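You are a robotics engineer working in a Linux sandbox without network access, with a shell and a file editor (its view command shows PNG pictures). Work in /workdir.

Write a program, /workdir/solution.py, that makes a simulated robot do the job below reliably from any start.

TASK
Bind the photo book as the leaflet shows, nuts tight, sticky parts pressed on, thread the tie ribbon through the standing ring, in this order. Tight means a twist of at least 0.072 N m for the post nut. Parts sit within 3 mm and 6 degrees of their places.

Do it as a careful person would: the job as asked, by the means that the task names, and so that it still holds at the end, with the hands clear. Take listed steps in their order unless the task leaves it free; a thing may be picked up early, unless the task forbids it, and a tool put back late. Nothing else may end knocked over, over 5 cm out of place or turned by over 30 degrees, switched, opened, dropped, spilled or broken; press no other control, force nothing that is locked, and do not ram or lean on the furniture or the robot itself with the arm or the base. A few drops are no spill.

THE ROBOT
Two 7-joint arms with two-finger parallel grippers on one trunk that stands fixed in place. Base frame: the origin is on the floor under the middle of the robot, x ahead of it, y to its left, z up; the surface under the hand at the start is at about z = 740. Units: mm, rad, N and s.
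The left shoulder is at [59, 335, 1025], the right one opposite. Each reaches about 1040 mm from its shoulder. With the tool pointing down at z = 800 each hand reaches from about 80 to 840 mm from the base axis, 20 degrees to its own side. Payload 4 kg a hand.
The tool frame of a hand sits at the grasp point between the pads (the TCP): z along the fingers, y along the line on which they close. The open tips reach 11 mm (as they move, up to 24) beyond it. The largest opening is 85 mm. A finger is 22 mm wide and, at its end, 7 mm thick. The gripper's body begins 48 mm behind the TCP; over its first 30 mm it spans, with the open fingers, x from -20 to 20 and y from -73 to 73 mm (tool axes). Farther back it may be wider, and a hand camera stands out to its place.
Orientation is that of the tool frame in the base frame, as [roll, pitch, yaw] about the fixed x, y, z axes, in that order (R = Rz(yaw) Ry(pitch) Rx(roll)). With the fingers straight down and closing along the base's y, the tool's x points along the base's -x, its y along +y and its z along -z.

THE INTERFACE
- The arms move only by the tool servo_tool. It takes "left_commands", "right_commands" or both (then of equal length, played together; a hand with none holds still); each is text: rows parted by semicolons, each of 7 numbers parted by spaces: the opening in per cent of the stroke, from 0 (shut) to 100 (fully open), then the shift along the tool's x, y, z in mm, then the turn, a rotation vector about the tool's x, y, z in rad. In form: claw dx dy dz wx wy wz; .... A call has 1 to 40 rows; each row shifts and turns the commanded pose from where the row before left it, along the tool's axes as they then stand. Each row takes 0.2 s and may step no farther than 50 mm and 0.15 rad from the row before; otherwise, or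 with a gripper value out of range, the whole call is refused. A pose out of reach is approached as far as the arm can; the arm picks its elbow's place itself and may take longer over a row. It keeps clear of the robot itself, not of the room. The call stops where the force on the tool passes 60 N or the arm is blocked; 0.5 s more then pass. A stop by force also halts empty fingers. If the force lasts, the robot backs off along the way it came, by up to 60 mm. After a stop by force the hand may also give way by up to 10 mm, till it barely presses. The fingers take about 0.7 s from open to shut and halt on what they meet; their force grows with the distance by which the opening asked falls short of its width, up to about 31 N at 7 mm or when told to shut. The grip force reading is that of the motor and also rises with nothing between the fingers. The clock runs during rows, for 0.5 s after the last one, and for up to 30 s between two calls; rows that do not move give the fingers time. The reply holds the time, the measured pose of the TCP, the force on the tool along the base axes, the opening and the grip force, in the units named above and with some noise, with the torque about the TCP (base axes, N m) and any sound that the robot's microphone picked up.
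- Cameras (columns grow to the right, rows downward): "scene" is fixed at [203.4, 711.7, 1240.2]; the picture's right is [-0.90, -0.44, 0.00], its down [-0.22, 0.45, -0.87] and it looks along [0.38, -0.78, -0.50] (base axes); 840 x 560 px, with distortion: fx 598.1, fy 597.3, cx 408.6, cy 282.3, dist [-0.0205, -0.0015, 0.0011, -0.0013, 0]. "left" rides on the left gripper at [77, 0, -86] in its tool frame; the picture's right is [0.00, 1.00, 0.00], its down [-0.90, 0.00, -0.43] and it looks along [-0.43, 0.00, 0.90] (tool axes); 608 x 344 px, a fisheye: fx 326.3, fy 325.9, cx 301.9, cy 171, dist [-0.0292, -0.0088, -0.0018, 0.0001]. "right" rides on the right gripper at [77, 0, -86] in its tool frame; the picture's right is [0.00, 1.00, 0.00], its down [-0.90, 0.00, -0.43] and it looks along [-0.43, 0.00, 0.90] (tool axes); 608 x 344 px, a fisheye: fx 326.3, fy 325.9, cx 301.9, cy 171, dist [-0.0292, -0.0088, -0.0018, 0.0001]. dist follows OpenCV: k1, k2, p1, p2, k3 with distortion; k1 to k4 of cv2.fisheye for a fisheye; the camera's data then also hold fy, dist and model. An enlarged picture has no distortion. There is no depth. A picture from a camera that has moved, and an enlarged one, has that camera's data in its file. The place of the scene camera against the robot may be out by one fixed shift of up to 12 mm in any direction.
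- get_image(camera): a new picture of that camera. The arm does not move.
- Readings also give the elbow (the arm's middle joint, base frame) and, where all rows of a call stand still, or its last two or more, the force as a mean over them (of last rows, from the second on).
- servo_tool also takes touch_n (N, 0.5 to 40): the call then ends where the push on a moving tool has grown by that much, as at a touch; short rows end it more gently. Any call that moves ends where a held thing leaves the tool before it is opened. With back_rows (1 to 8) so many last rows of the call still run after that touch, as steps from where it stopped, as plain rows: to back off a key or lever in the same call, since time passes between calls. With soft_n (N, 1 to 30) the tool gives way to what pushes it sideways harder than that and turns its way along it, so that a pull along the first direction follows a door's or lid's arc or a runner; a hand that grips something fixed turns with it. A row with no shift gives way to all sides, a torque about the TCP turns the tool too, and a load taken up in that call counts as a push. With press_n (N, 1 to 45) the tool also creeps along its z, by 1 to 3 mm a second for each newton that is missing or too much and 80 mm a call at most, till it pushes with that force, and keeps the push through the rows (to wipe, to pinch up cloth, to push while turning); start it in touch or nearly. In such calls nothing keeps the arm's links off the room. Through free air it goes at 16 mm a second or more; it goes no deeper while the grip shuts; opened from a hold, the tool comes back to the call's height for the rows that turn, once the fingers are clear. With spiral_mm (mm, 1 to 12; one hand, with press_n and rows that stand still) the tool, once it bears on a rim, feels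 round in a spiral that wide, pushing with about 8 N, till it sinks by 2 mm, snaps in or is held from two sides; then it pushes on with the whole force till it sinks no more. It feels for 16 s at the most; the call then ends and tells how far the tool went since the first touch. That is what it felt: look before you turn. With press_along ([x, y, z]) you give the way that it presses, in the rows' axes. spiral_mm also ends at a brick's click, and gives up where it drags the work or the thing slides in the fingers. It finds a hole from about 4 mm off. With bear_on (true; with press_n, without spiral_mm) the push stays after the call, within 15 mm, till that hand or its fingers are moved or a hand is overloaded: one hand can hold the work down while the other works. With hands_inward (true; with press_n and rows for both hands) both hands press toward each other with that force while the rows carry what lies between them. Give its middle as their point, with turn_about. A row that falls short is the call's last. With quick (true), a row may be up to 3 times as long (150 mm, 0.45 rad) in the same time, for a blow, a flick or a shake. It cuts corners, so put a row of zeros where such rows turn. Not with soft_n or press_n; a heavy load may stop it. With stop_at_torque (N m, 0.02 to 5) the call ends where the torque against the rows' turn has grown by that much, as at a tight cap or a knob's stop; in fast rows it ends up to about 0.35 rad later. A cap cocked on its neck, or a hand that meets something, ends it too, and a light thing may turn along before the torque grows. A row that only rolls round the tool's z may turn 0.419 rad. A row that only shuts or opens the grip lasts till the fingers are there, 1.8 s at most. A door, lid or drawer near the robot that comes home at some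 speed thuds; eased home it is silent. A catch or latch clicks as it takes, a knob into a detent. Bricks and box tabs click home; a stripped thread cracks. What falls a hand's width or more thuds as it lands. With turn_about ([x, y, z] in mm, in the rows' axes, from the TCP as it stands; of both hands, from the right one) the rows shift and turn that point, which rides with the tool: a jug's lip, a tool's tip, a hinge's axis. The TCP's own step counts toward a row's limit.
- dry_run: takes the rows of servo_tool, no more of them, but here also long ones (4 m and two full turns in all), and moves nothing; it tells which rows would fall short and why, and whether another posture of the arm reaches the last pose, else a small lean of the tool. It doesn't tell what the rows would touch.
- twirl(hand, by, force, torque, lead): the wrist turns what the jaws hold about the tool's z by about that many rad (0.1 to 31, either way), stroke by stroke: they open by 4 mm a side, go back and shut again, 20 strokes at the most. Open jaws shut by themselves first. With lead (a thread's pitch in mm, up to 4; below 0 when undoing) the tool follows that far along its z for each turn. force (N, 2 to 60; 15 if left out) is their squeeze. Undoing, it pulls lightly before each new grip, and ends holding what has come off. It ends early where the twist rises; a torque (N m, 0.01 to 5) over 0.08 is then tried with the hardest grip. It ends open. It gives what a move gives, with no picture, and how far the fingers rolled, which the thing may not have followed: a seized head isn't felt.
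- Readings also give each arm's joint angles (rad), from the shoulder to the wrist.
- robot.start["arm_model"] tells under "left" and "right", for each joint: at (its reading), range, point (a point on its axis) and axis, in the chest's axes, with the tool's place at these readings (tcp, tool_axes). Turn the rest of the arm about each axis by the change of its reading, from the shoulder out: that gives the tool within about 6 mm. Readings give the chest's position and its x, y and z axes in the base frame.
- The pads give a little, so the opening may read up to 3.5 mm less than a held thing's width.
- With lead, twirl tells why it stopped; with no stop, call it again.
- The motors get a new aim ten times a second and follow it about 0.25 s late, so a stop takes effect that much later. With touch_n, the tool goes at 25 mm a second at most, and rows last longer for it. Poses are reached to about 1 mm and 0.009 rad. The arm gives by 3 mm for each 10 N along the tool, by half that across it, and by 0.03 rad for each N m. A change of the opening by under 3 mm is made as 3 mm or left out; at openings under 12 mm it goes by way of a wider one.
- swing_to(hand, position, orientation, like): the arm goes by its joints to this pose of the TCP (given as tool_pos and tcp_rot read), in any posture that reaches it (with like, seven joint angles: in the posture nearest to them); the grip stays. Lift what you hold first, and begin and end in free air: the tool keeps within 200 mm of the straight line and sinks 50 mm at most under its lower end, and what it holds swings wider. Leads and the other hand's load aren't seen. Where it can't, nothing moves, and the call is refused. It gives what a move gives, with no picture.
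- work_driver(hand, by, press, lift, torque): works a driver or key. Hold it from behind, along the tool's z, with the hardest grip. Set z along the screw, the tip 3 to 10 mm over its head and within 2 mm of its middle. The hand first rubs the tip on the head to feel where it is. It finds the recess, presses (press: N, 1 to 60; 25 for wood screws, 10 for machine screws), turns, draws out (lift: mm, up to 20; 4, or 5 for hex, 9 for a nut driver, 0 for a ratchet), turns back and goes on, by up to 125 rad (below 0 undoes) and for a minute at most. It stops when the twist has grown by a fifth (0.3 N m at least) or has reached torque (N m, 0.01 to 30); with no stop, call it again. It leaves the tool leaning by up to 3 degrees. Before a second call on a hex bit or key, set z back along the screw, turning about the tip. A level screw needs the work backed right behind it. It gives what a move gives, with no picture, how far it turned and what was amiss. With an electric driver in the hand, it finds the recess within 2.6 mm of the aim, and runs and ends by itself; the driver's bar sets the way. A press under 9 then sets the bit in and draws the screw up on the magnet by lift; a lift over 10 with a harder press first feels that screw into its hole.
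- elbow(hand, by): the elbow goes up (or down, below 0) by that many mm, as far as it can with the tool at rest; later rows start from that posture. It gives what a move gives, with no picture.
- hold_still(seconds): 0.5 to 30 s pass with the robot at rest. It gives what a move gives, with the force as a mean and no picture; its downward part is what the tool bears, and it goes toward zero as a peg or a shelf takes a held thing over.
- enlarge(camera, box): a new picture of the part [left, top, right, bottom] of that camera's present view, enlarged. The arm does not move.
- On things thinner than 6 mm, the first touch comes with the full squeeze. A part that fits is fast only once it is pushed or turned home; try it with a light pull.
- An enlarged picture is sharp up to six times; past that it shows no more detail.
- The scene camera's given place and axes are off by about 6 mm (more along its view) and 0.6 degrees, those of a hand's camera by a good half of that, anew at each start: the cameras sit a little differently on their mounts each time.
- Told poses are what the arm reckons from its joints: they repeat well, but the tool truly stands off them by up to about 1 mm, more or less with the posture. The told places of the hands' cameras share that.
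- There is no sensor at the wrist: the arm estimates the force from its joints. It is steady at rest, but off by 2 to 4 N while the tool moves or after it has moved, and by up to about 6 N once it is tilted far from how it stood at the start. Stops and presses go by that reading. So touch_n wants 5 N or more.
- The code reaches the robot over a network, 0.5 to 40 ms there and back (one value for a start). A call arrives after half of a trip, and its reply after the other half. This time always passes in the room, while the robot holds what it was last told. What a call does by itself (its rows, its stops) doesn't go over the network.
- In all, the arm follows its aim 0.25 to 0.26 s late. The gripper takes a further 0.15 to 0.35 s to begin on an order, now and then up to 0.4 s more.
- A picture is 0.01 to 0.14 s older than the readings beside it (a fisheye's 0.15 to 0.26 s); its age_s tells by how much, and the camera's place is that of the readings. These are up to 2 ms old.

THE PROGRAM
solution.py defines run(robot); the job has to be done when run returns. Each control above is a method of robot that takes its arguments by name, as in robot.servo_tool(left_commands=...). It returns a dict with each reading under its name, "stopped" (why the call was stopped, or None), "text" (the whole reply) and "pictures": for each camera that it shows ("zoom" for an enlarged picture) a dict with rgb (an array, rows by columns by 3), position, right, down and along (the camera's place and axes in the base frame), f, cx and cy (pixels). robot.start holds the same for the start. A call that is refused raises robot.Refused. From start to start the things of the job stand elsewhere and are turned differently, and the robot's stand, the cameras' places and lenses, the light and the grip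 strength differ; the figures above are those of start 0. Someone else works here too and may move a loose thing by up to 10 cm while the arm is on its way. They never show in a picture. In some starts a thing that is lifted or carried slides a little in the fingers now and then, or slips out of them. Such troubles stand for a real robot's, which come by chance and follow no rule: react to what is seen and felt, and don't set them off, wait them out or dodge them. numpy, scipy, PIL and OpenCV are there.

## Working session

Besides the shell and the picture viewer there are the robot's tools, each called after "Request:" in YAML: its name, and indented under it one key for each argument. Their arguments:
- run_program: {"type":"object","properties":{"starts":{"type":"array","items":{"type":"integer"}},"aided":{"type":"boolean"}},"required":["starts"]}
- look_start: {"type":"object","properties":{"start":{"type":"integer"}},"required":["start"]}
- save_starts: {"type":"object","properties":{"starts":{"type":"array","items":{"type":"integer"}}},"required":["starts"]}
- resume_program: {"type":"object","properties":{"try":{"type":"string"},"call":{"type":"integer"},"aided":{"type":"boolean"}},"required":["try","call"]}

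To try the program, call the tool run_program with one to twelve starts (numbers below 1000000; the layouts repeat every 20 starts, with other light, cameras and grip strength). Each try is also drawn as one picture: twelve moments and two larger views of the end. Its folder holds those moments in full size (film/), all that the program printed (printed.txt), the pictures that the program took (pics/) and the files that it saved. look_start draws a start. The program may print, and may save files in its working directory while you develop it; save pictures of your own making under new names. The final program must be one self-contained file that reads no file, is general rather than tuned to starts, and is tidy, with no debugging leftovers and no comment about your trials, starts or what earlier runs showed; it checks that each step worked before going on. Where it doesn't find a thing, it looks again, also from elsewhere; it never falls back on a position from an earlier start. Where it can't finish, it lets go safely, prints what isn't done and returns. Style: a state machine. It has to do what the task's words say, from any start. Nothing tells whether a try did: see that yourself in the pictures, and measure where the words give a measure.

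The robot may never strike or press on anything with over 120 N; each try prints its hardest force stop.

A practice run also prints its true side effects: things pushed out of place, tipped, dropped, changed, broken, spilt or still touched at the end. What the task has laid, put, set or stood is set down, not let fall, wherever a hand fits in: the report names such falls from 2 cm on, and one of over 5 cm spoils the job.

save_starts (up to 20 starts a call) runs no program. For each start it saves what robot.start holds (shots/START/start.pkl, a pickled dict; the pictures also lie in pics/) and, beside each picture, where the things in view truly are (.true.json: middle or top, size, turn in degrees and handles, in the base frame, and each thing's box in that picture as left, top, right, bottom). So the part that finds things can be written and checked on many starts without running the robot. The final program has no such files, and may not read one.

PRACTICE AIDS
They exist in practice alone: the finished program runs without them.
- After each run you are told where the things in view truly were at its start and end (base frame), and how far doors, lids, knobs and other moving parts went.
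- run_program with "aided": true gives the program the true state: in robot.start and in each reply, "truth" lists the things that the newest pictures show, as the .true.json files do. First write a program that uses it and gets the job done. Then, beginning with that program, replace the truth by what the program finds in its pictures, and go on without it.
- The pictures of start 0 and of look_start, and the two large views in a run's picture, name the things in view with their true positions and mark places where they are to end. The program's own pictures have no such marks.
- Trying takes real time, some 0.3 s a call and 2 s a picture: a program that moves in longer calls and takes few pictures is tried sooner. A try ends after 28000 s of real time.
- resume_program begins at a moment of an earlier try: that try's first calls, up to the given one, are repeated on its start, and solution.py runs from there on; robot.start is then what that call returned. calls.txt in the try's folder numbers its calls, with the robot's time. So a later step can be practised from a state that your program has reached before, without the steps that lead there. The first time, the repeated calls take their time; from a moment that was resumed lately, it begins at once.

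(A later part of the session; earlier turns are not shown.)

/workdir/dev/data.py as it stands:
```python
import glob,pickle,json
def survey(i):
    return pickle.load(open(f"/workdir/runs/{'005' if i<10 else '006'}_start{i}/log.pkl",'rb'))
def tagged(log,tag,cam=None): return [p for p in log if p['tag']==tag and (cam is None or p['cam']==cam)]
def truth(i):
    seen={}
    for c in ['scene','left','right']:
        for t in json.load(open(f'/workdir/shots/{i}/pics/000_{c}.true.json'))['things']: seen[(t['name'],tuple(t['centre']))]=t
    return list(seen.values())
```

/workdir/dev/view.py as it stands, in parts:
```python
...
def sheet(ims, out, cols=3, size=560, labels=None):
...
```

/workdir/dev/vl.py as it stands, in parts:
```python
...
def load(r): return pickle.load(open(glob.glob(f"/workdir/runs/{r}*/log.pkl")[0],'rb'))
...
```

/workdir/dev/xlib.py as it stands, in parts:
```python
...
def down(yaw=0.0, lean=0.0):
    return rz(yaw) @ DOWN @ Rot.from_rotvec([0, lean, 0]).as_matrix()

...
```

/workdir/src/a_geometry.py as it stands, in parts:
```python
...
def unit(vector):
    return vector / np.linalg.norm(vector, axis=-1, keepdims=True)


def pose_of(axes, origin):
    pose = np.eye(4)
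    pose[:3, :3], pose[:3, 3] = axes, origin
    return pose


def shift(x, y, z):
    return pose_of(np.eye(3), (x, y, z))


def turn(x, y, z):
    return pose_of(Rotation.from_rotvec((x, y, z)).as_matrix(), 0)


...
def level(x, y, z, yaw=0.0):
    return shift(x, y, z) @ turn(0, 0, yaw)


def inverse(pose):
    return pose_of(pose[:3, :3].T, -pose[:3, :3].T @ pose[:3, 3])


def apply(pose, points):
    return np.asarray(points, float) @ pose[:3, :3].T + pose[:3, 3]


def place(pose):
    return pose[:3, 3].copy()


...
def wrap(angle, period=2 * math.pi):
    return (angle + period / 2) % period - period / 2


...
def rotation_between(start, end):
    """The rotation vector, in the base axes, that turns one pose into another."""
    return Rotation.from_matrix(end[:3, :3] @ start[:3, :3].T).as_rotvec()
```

View /workdir/start0/pics/000_scene.png

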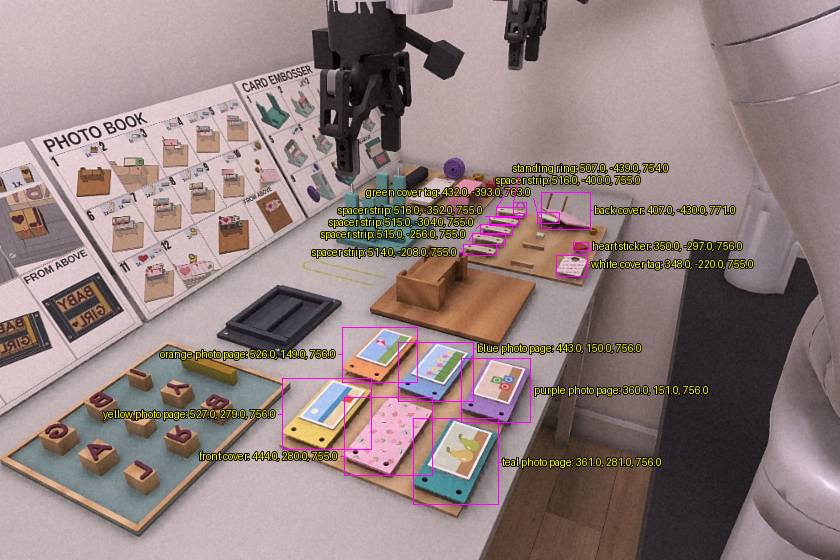

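```bash
cd /workdir; cat > tmp/v1.py <<'E'
import sys; sys.path.insert(0,'/workdir/dev')
from data import *; from view import sheet
L=survey(0)
print([(i,p['tag'],p['cam'],p['rgb'].shape[:2]) for i,p in enumerate(L)])
ims=[p['rgb'] for p in tagged(L,'leaf4')]
sheet(ims,'/workdir/tmp/a.png',2,700)
ims=[tagged(survey(i),'cal','right')[3]['rgb'] for i in range(12)]
sheet(ims,'/workdir/tmp/b.png',4,480,list(range(12)))
E
python3 tmp/v1.py; cat dev/e2.py
```

```text
[(0, 'scene', 'scene', (560, 840)), (1, 'wide', 'left', (344, 608)), (2, 'widez', 'left', (608, 608)), (3, 'wide', 'right', (344, 608)), (4, 'widez', 'right', (608, 608)), (5, 'leaflet', 'left', (608, 608)), (6, 'ribbon', 'left', (608, 608)), (7, 'leaf4', 'left', (608, 608)), (8, 'leaf4', 'left', (608, 608)), (9, 'leaf4', 'left', (608, 608)), (10, 'leaf4', 'left', (608, 608)), (11, 'cal', 'left', (608, 608)), (12, 'cal', 'left', (608, 608)), (13, 'cal', 'left', (608, 608)), (14, 'cal', 'left', (608, 608)), (15, 'cal', 'left', (608, 608)), (16, 'cal', 'left', (608, 608)), (17, 'jig', 'left', (608, 608)), (18, 'cal', 'right', (608, 608)), (19, 'cal', 'right', (608, 608)), (20, 'cal', 'right', (608, 608)), (21, 'cal', 'right', (608, 608)), (22, 'quad', 'right', (608, 608)), (23, 'quad', 'right', (608, 608)), (24, 'quad', 'right', (608, 608)), (25, 'quad', 'right', (608, 608)), (26, 'cal', 'right', (608, 608)), (27, 'cal', 'right', (608, 608)), (28, 'jig', 'right', (608, 608))]
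def box_for(p, P, half):
    d = np.array(P) - p["position"]; x, y, z = d @ p["right"], d @ p["down"], d @ p["along"]
    r = math.hypot(x, y) + 1e-9; t = math.atan2(r, z)
    u, v = 304 + 326 * t * x / r, 172 + 326 * t * y / r
    h = 326 * half / np.linalg.norm(d)
    return [max(0, u - h), max(0, v - h), min(608, u + h), min(344, v + h)]
def cam_of(x, h):
    p, R = x.pose(h)
    return dict(position=p + R @ [77, 0, -86], right=R @ [0, 1, 0], down=R @ [-0.9026, 0, -0.4305], along=R @ [-0.4305, 0, 0.9026])
def still(x, h): x.send(h, [[x.grip[h], 0, 0, 0, 0, 0, 0]] * 2)
def look(x, h, P, half, tag):
    return x.pic(h, box_for(cam_of(x, h), P, half), tag)
def run(robot):
    x = X(robot)
    import sys; sys.stdout = open("out.txt", "w")
    T = {t["name"]: t for t in robot.start["truth"]}
    x.pic("scene", None, "scene")
    for h, s in (("right", -1), ("left", 1)):
        r = x.call("swing_to", hand=h, position=[470, s * 260, 1050], orientation=[math.pi, 0, math.pi], like=[-0.5, 0.5, -1.1, 1.45, 0.45, 1.45, 2.55])
    for h in ("left", "right"):
        x.pic(h, None, "wide"); x.pic(h, [54, 0, 554, 300], "widez")
    L = np.array(T["blue photo page"]["centre"]) + [0, 65, 0]
    Rb = np.array(T["heart sticker"]["centre"]) + [83, 0, 0]
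    J = (L + Rb) / 2 + [83, 0, 0]
    for h, s, C in (("left", 1, L), ("right", -1, Rb)):
        if h == "left":
            x.move(h, [J[0] + 60, J[1] + 60, 1060], down(0, math.radians(-35)))
            still(x, h); look(x, h, [C[0] + 450, J[1], 860], 230, "leaflet")
            look(x, h, [J[0] + 150, J[1], 740], 130, "ribbon")
            for dy in (-110, 110):
                for dz in (-70, 70): look(x, h, [C[0] + 450, J[1] + dy, 860 + dz], 110, "leaf4")
        for yaw, el, d in ((0, 65, 330), (45, 80, 260), (90, 65, 260), (90, 90, 330), (135, 70, 260), (180, 80, 260)):
            x.aim(h, C, d, s * math.radians(yaw), math.radians(el)); still(x, h)
            look(x, h, C, 150, "cal")
            if h == "right" and el == 90:
                for dx in (-60, 60):
                    for dy in (-80, 80): look(x, h, C + [dx, dy - 10, 0], 90, "quad")
        x.move(h, J + [0, s * 20, 160], down(s * math.pi / 2, math.radians(25))); still(x, h)
        look(x, h, J + [0, 0, 30], 100, "jig")
        x.move(h, [400, s * 330, 1000], down(s * math.pi / 2))
    x.save(); sys.stdout.flush()
```

View /workdir/tmp/a.png

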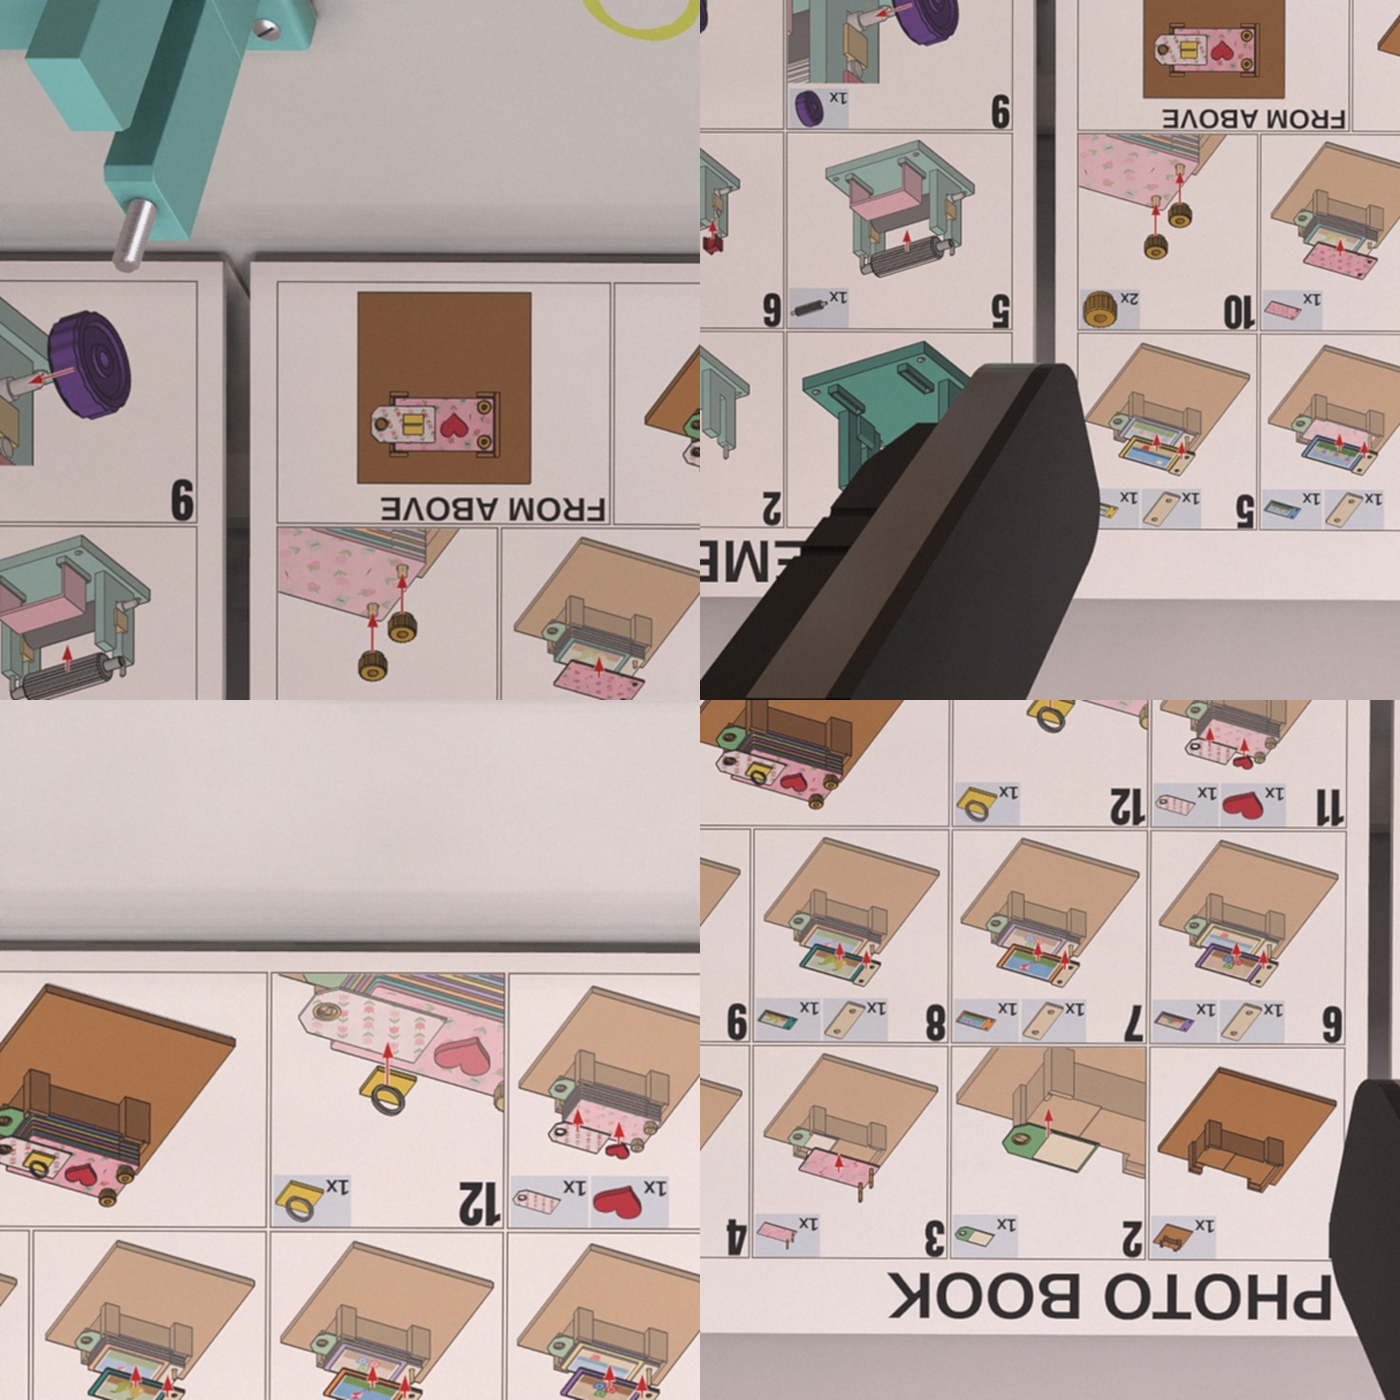

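View /workdir/tmp/b.png

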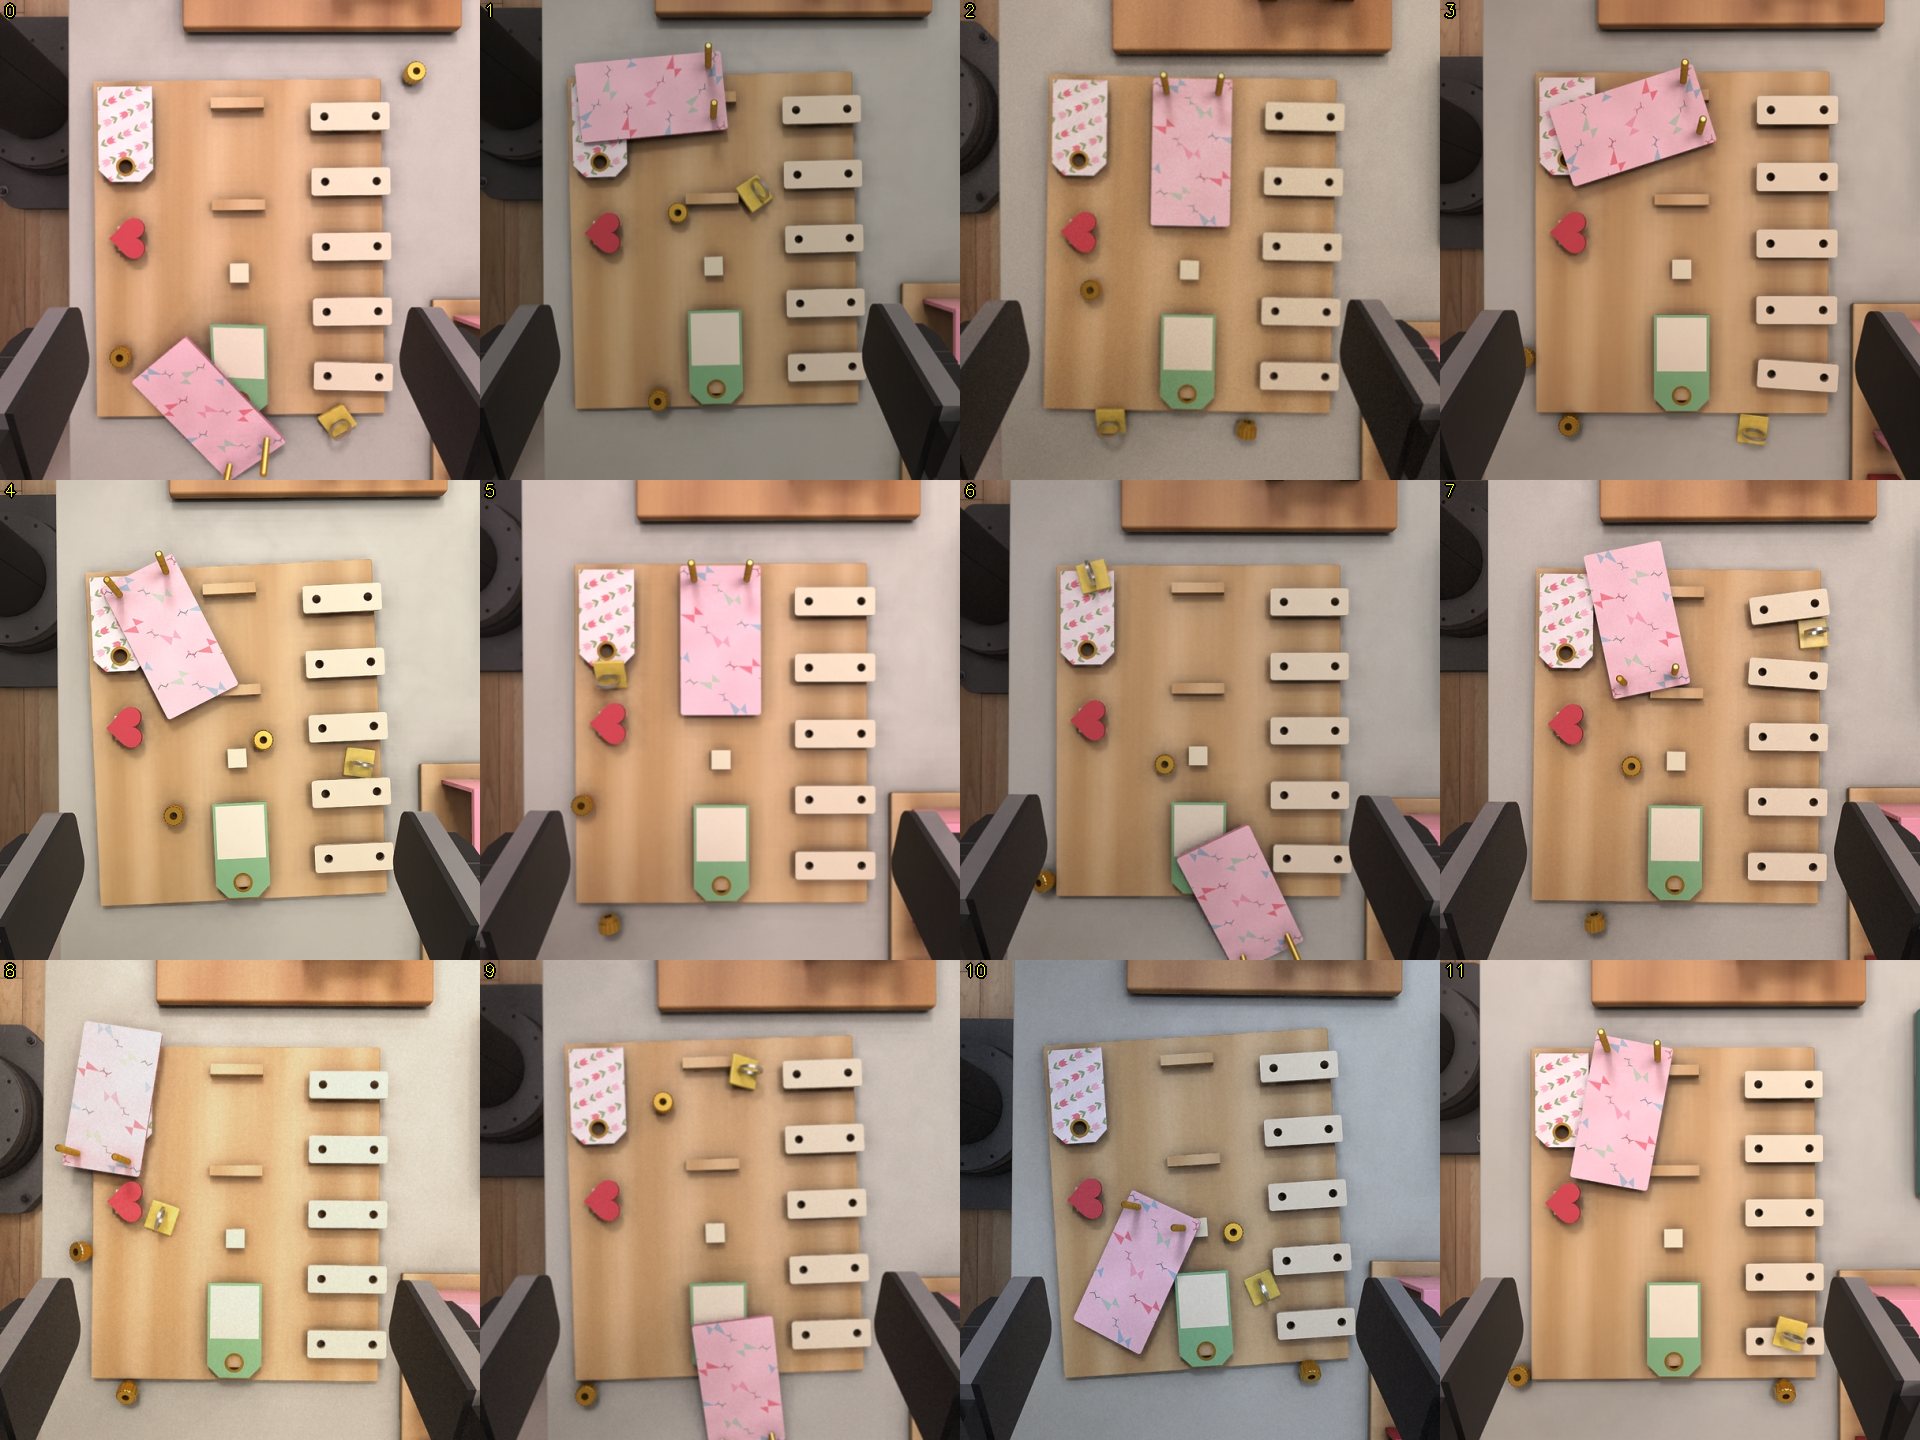

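```bash
cd /workdir; cat > tmp/v1.py <<'E'
import sys; sys.path.insert(0,'/workdir/dev')
from data import *; from view import sheet; from vl import load
L=load('008')
ims=[p['rgb'] for p in tagged(L,'jig')]+[tagged(survey(5),'jig','right')[0]['rgb']]
sheet(ims,'/workdir/tmp/a.png',3,560)
for i in range(20):
    print(i,[ (t['name'],t['centre']) for t in truth(i) if 'jig' in t['name'] or 'nut' in t['name']][:3])
E
python3 tmp/v1.py | head -5; cat runs/010_start1/printed.txt | tail -5; ls runs/010_start1
```

```text
0 []
1 []
2 []
3 []
4 []
calls.txt
film
film.png
log.pkl
out.txt
pics
printed.txt
solution.py
```

View /workdir/tmp/a.png

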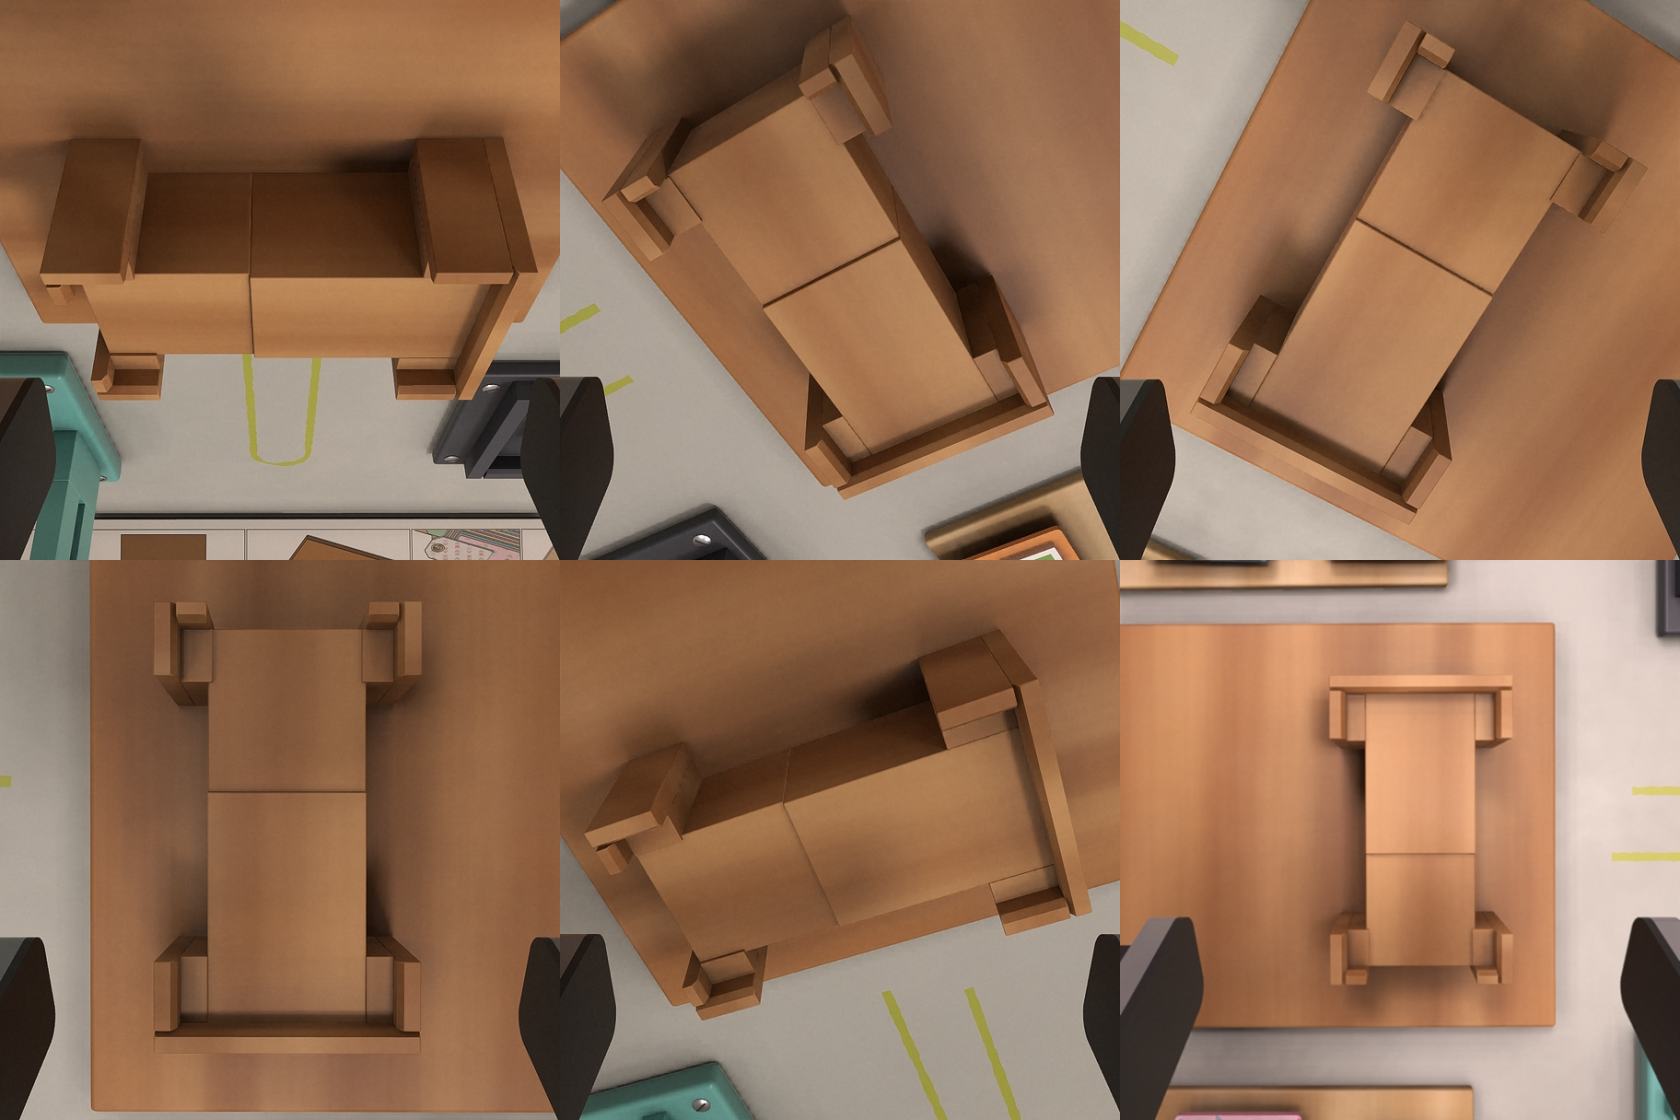

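```bash
cd /workdir; python3 - <<'E'
import pickle,json
s=pickle.load(open('shots/5/start.pkl','rb'))
m=s['arm_model']['right']
print(m if not isinstance(m,dict) else {k:v for k,v in m.items()})
print({k:v for k,v in s['pictures']['left'].items() if k!='rgb'})
print([k for k in s])
E
cat runs/010_start1/calls.txt | head -5; python3 - <<'E'
import sys; sys.path.insert(0,'/workdir/dev')
from data import *
for t in truth(5): print({k:v for k,v in t.items() if k!='box'})
p=tagged(survey(5),'cal','left')[0]; print({k:v for k,v in p.items() if k not in('rgb','truth')})
E
```

```text
{'at': [0.6531, 0.50405, 1.15139, 1.49487, -0.46094, 1.43937, -2.62969], 'range': [[-3.05433, 3.05433], [-2.19911, 2.19911], [-3.05433, 3.05433], [0.03491, 2.53073], [-3.05433, 3.05433], [-2.04204, 2.04204], [-3.05433, 3.05433]], 'point': [[60.0, -330.0, -128.4], [63.3, -334.3, 0.0], [147.8, -277.6, 184.2], [231.0, -210.7, 365.6], [413.8, -306.6, 335.8], [505.5, -357.8, 322.0], [505.8, -357.8, 154.6]], 'axis': [[0.0, 0.0, 1.0], [-0.6077, 0.7942, 0.0], [-0.3836, -0.2935, -0.8756], [0.3876, 0.8094, -0.4411], [-0.8649, 0.4849, 0.1297], [0.489, 0.8723, 0.0], [-0.0013, 0.0007, 1.0]], 'slides': [False, False, False, False, False, False, False], 'tcp': [505.9, -357.9, 12.5], 'tool_axes': [[-1.0, -0.0009, -0.0013], [-0.0009, 1.0, -0.0007], [0.0013, -0.0007, -1.0]]}
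{'position': array([ 362. ,  137.6, 1143.7]), 'right': array([-0.0033,  1.    , -0.0012]), 'down': array([0.903 , 0.0035, 0.4297]), 'along': array([ 4.297e-01,  4.000e-04, -9.030e-01]), 'f': 326.3, 'cx': 301.9, 'cy': 171.0, 'fy': 325.9, 'dist': array([-0.0292, -0.0088, -0.0018,  0.0001]), 'model': 'fisheye', 'age_s': 0.234}
['stopped', 'text', 'time_s', 'left_tool_pos', 'left_tcp_rot', 'left_force', 'left_torque', 'left_gripper_width', 'left_gripper_force', 'left_joint angles', 'left_elbow', 'right_tool_pos', 'right_tcp_rot', 'right_force', 'right_torque', 'right_gripper_width', 'right_gripper_force', 'right_joint angles', 'right_elbow', 'chest position', 'chest axes', 'pictures', 'arm_model']
1 1.4 s servo_tool
2 4.3 s servo_tool
3 5.3 s servo_tool
4 6.2 s servo_tool
5 7.2 s servo_tool
{'name': 'green cover tag', 'centre': [552.0, -437.0, 755.0], 'size': [70.0, 40.0, 2.0], 'yaw': -90.0, 'tilt': 180, 'foot_top_z': [754.0, 755.0]}
{'name': 'back cover', 'centre': [552.0, -282.0, 773.0], 'size': [108.0, 58.0, 38.0], 'yaw': -90.0, 'tilt': 0, 'foot_top_z': [754.0, 792.0]}
{'name': 'blue photo page', 'centre': [540.0, 82.0, 756.0], 'size': [108.0, 58.0, 5.0], 'yaw': -92.0, 'tilt': 0, 'foot_top_z': [754.0, 759.0]}
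{'name': 'spacer strip', 'centre': [635.0, -254.0, 755.0], 'size': [20.0, 58.0, 3.0], 'yaw': -90.0, 'tilt': 0, 'foot_top_z': [754.0, 757.0]}
{'name': 'yellow photo page', 'centre': [622.0, 213.0, 756.0], 'size': [108.0, 58.0, 5.0], 'yaw': -89.0, 'tilt': 0, 'foot_top_z': [754.0, 759.0]}
{'name': 'spacer strip', 'centre': [635.0, -302.0, 755.0], 'size': [20.0, 58.0, 3.0], 'yaw': -90.0, 'tilt': 0, 'foot_top_z': [754.0, 757.0]}
{'name': 'purple photo page', 'centre': [457.0, 82.0, 756.0], 'size': [108.0, 58.0, 5.0], 'yaw': -88.0, 'tilt': 0, 'foot_top_z': [754.0, 759.0]}
{'name': 'spacer strip', 'centre': [635.0, -350.0, 755.0], 'size': [20.0, 58.0, 3.0], 'yaw': -90.0, 'tilt': 0, 'foot_top_z': [754.0, 757.0]}
{'name': 'orange photo page', 'centre': [623.0, 83.0, 756.0], 'size': [108.0, 58.0, 5.0], 'yaw': -91.0, 'tilt': 0, 'foot_top_z': [754.0, 759.0]}
{'name': 'spacer strip', 'centre': [635.0, -398.0, 755.0], 'size': [20.0, 58.0, 3.0], 'yaw': -90.0, 'tilt': 0, 'foot_top_z': [754.0, 757.0]}
{'name': 'teal photo page', 'centre': [456.0, 212.0, 756.0], 'size': [108.0, 58.0, 5.0], 'yaw': -89.0, 'tilt': 0, 'foot_top_z': [754.0, 759.0]}
{'name': 'spacer strip', 'centre': [635.0, -446.0, 755.0], 'size': [20.0, 58.0, 3.0], 'yaw': -90.0, 'tilt': 0, 'foot_top_z': [754.0, 757.0]}
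{'name': 'front cover', 'centre': [539.0, 212.0, 755.0], 'size': [108.0, 58.0, 3.0], 'yaw': -90.0, 'tilt': 0, 'foot_top_z': [754.0, 757.0]}
{'name': 'white cover tag', 'centre': [469.0, -265.0, 755.0], 'size': [70.0, 40.0, 2.0], 'yaw': -90.0, 'tilt': 0, 'foot_top_z': [754.0, 756.0]}
{'name': 'heart sticker', 'centre': [470.0, -342.0, 756.0], 'size': [30.0, 26.0, 4.0], 'yaw': -90.0, 'tilt': 0, 'foot_top_z': [754.0, 758.0]}
{'name': 'standing ring', 'centre': [471.0, -311.0, 760.0], 'size': [22.0, 22.0, 20.0], 'yaw': 2.0, 'tilt': 34, 'foot_top_z': [746.0, 775.0]}
{'position': array([ 399.7,  146.5, 1054. ]), 'right': array([-8.4e-03,  1.0e+00,  2.0e-04]), 'down': array([0.9057, 0.0076, 0.4238]), 'along': array([ 0.4238,  0.0037, -0.9058]), 'f': 560.1, 'cx': 300.0, 'cy': 302.6, 'age_s': 0.254, 'tag': 'cal', 'cam': 'left', 'box': [np.float64(155.46088856390324), np.float64(23.607931134576972), np.float64(452.4542939297485), np.float64(320.60133650042224)], 'pose': (array([476.2, 146.6, 967.5]), array([[-9.99971861e-01, -5.59058728e-03, -5.00217869e-03],
       [-5.59255453e-03,  9.99984290e-01,  3.79377025e-04],
       [ 4.99997917e-03,  4.07341307e-04, -9.99987417e-01]])), 'width': 85.1}
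```

```bash
cd /workdir; cat > src/b_robot.py <<'E'
# ---------------------------------------------------------------- arms and cameras

FINGERS_DOWN = turn(0, math.pi, 0)
CAMERA = shift(77, 0, -86) @ turn(0, -math.atan2(0.43, 0.90), 0) @ turn(0, 0, math.pi / 2)
FISHEYE_SIZE = np.array([608, 344])
FISHEYE_FOCUS = 326.0
FULL_OPENING = 85.0
WRIST_BEHIND_TOOL = 310.0
WRIST_REACH = 712.0
TRAVEL_HEIGHT = 900.0


class Trouble(Exception):
    """A step has not worked."""


def tip_reach(width):
    """How far the finger tips reach beyond the tool's origin at an opening."""
    return math.sqrt(57.15 ** 2 - (width / 2 - 5.87) ** 2) - 32.84


def pinch(point, yaw, width, lean=0.0):
    """The tool pose with the finger tips' lowest corner level with a point.

    At yaw 0 the jaws close along y and the camera is on the -x side. A lean turns the tool about
    the closing line, and a positive one lifts the camera.
    """
    corner = 11 * abs(math.sin(lean))
    return (level(*point, yaw) @ shift(-np.sign(lean) * min(corner, 3.0) * 2, 0, corner) @ FINGERS_DOWN
            @ turn(0, lean, 0) @ shift(0, 0, -tip_reach(width)))


def raised(pose, by):
    return shift(0, 0, by) @ pose


class View:
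    """An enlarged picture of a hand camera, with the means to relate it to the room."""

    def __init__(self, picture, arm):
        self.rgb = picture["rgb"].astype(np.float32)
        self.centre = np.array([picture["cx"], picture["cy"]])
        self.told_focus = picture["f"]
        left, _, right = np.linalg.svd(np.array([picture["right"], picture["down"], picture["along"]]).T)
        self.told = pose_of(left @ right, picture["position"])
        self.arm = arm
        self.tool = self.told @ inverse(CAMERA)

    @property
    def pose(self):
        return self.told @ self.arm.mount

    @property
    def focus(self):
        return self.told_focus * self.arm.zoom

    @property
    def eye(self):
        return place(self.pose)

    def project(self, points):
        local = apply(inverse(self.pose), points)
        return local[..., :2] / np.maximum(local[..., 2:], 1.0) * self.focus + self.centre

    def shows(self, points):
        pixels = self.project(points)
        return ((pixels > 1) & (pixels < np.array(self.rgb.shape[1::-1]) - 2)).all(-1)

    def sample(self, points, layer=None):
        """The picture's colours, or the values of a layer of its size, at a grid of points."""
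        pixels = self.project(points).astype(np.float32)
        return cv2.remap(self.rgb if layer is None else layer, pixels[..., 0], pixels[..., 1], cv2.INTER_LINEAR)

    def rays(self, pixels):
        flat = (np.asarray(pixels, float) - self.centre) / self.focus
        return unit(np.concatenate([flat, np.ones_like(flat[..., :1])], -1)) @ self.pose[:3, :3].T

    def on_plane(self, pixels, z):
        rays = self.rays(pixels)
        return self.eye + rays * ((z - self.eye[2]) / rays[..., 2:])


class Link:
    """The robot together with its latest readings."""

    def __init__(self, robot):
        self.robot, self.readings = robot, robot.start

    def call(self, control, **arguments):
        try:
            reply = getattr(self.robot, control)(**arguments)
        except self.robot.Refused as refusal:
            raise Trouble(f"{control} was refused: {refusal}") from refusal
        if "left_tool_pos" in reply:
            self.readings = reply
        return reply


class Arm:
    """One arm with its gripper and its camera."""

    def __init__(self, link, side):
        self.link, self.side = link, side
        self.sign = 1 if side == "left" else -1
        self.opening = FULL_OPENING
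        self.mount, self.zoom = np.eye(4), 1.0

    def reading(self, name):
        return self.link.readings[f"{self.side}_{name}"]

    @property
    def pose(self):
        return pose_of(Rotation.from_euler("xyz", self.reading("tcp_rot")).as_matrix(), self.reading("tool_pos"))

    @property
    def width(self):
        return self.reading("gripper_width")

    def wound(self, pose):
        """A tool pose's yaw, counted within the range that this arm's wrist can turn through."""
        middle = self.sign * math.radians(140)
        return middle + wrap(math.atan2(-pose[0, 1], pose[1, 1]) - middle)

    def stretch(self, pose):
        """How much farther from the shoulder the wrist would be than it can comfortably go."""
        wrist = apply(pose, (0, 0, -WRIST_BEHIND_TOOL))
        return np.linalg.norm(wrist - (59, self.sign * 335, 1025)) - WRIST_REACH

    def rows(self, targets, pace, swivel=0.14):
        """Rows that lead from the present pose straight through the targets."""
        rows, start = [], self.pose
        for target in targets:
            step, rotation = place(target) - place(start), start[:3, :3].T @ rotation_between(start, target)
            count = max(1, math.ceil(max(np.linalg.norm(step) / pace, np.linalg.norm(rotation) / swivel)))
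            for done in range(count):
                axes = start[:3, :3] @ Rotation.from_rotvec(rotation * done / count).as_matrix()
                rows.append([*(axes.T @ step / count), *(rotation / count)])
            start = target
        return rows

    def commands(self, rows):
        claw = 100 * self.opening / FULL_OPENING
        return {f"{self.side}_commands": ";".join(" ".join(f"{v:.4f}" for v in (claw, *row)) for row in rows)}

    def play(self, rows, **options):
        for first in range(0, len(rows), 40):
            reply = self.link.call("servo_tool", **self.commands(rows[first:first + 40]), **options)
            if reply["stopped"]:
                break
        return reply

    def go(self, *targets, pace=40.0, **options):
        """Moves through the targets and tells whether it got to the last one without a stop."""
        return not self.play(self.rows(targets, pace) + [[0] * 6], **options)["stopped"]

    def wait(self, rows=2, **options):
        return self.play([[0] * 6] * rows, **options)

    def settle(self, target, within=0.3):
        """Corrects the pose until the readings agree with the target."""
        for _ in range(6):
            if (np.linalg.norm(place(target) - place(self.pose)) < within
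                    and np.linalg.norm(rotation_between(self.pose, target)) < within / 60):
                break
            self.go(target, pace=10)

    def route(self, target, height):
        """The waypoints to a pose: up, across with the wrist turning the way it can, and down."""
        start = self.pose
        first, last = raised(start, max(0, height - start[2, 3])), raised(target, max(0, height - target[2, 3]))
        swing = self.wound(target) - self.wound(start)
        if abs(swing) < 2.0:
            return [first, last, target]
        between = [level(*(place(first) + share * (place(last) - place(first))), self.wound(start) + share * swing)
                   @ FINGERS_DOWN for share in (1 / 3, 2 / 3)]
        return [first, *between, last, target]

    def travel(self, target, height=TRAVEL_HEIGHT, pace=40.0):
        for _ in range(2):
            if not self.go(*self.route(target, height), pace=pace):
                raise Trouble(f"the {self.side} arm was stopped on its way")
            if np.linalg.norm(place(target) - place(self.pose)) < 6:
                return
        raise Trouble(f"the {self.side} arm does not reach its goal")

    def jaws(self, opening):
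        self.opening = float(np.clip(opening, 0, FULL_OPENING))
        self.wait(1)
        self.wait(2)

    def viewpoint(self, point, distance, yaw, slope=math.pi / 2):
        """The tool pose from which the camera looks at a point, down the given slope."""
        return (level(*point, yaw) @ turn(0, slope + math.pi / 2, 0) @ turn(0, 0, math.pi / 2)
                @ shift(0, 0, -distance) @ inverse(CAMERA))

    def look(self, point, radius):
        """An enlarged picture of what lies within a radius of a point."""
        local = apply(inverse(self.pose @ CAMERA @ self.mount), point)
        aside = np.linalg.norm(local[:2]) + 1e-9
        middle = FISHEYE_SIZE / 2 + FISHEYE_FOCUS * math.atan2(aside, local[2]) * local[:2] / aside
        half = np.clip(FISHEYE_FOCUS * math.atan2(radius, np.linalg.norm(local)), 45, FISHEYE_SIZE[1] / 2)
        middle = np.clip(middle, half, FISHEYE_SIZE - half)
        box = [int(v) for v in (*(middle - half), *(middle + half))]
        return View(self.link.call("enlarge", camera=self.side, box=box)["pictures"]["zoom"], self)


E
cat > tmp/t.py <<'E'
exec(open('/workdir/src/a_geometry.py').read()); exec(open('/workdir/src/b_robot.py').read())
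np.set_printoptions(precision=3,suppress=True)
print(CAMERA, FINGERS_DOWN)
a=Arm(None,'left')
p=a.viewpoint((500,0,750),200,0.0,math.radians(64.5)); print(p, p@CAMERA)
print(pinch((0,0,0),0,58,0.4))
E
python3 tmp/t.py
```

```text
[[  0.     -0.902  -0.431  77.   ]
 [  1.      0.      0.      0.   ]
 [  0.     -0.431   0.902 -86.   ]
 [  0.      0.      0.      1.   ]] [[-1.  0.  0.  0.]
 [ 0.  1.  0.  0.]
 [-0.  0. -1.  0.]
 [ 0.  0.  0.  1.]]
[[ -1.      0.     -0.001 490.842]
 [  0.      1.      0.      0.   ]
 [  0.001   0.     -1.    844.467]
 [  0.      0.      0.      1.   ]] [[ -0.      0.903   0.431 413.898]
 [  1.      0.      0.      0.   ]
 [ -0.      0.431  -0.903 930.517]
 [  0.      0.      0.      1.   ]]
[[-0.921  0.    -0.389  1.563]
 [ 0.     1.     0.     0.   ]
 [ 0.389  0.    -0.921 22.171]
 [ 0.     0.     0.     1.   ]]
```

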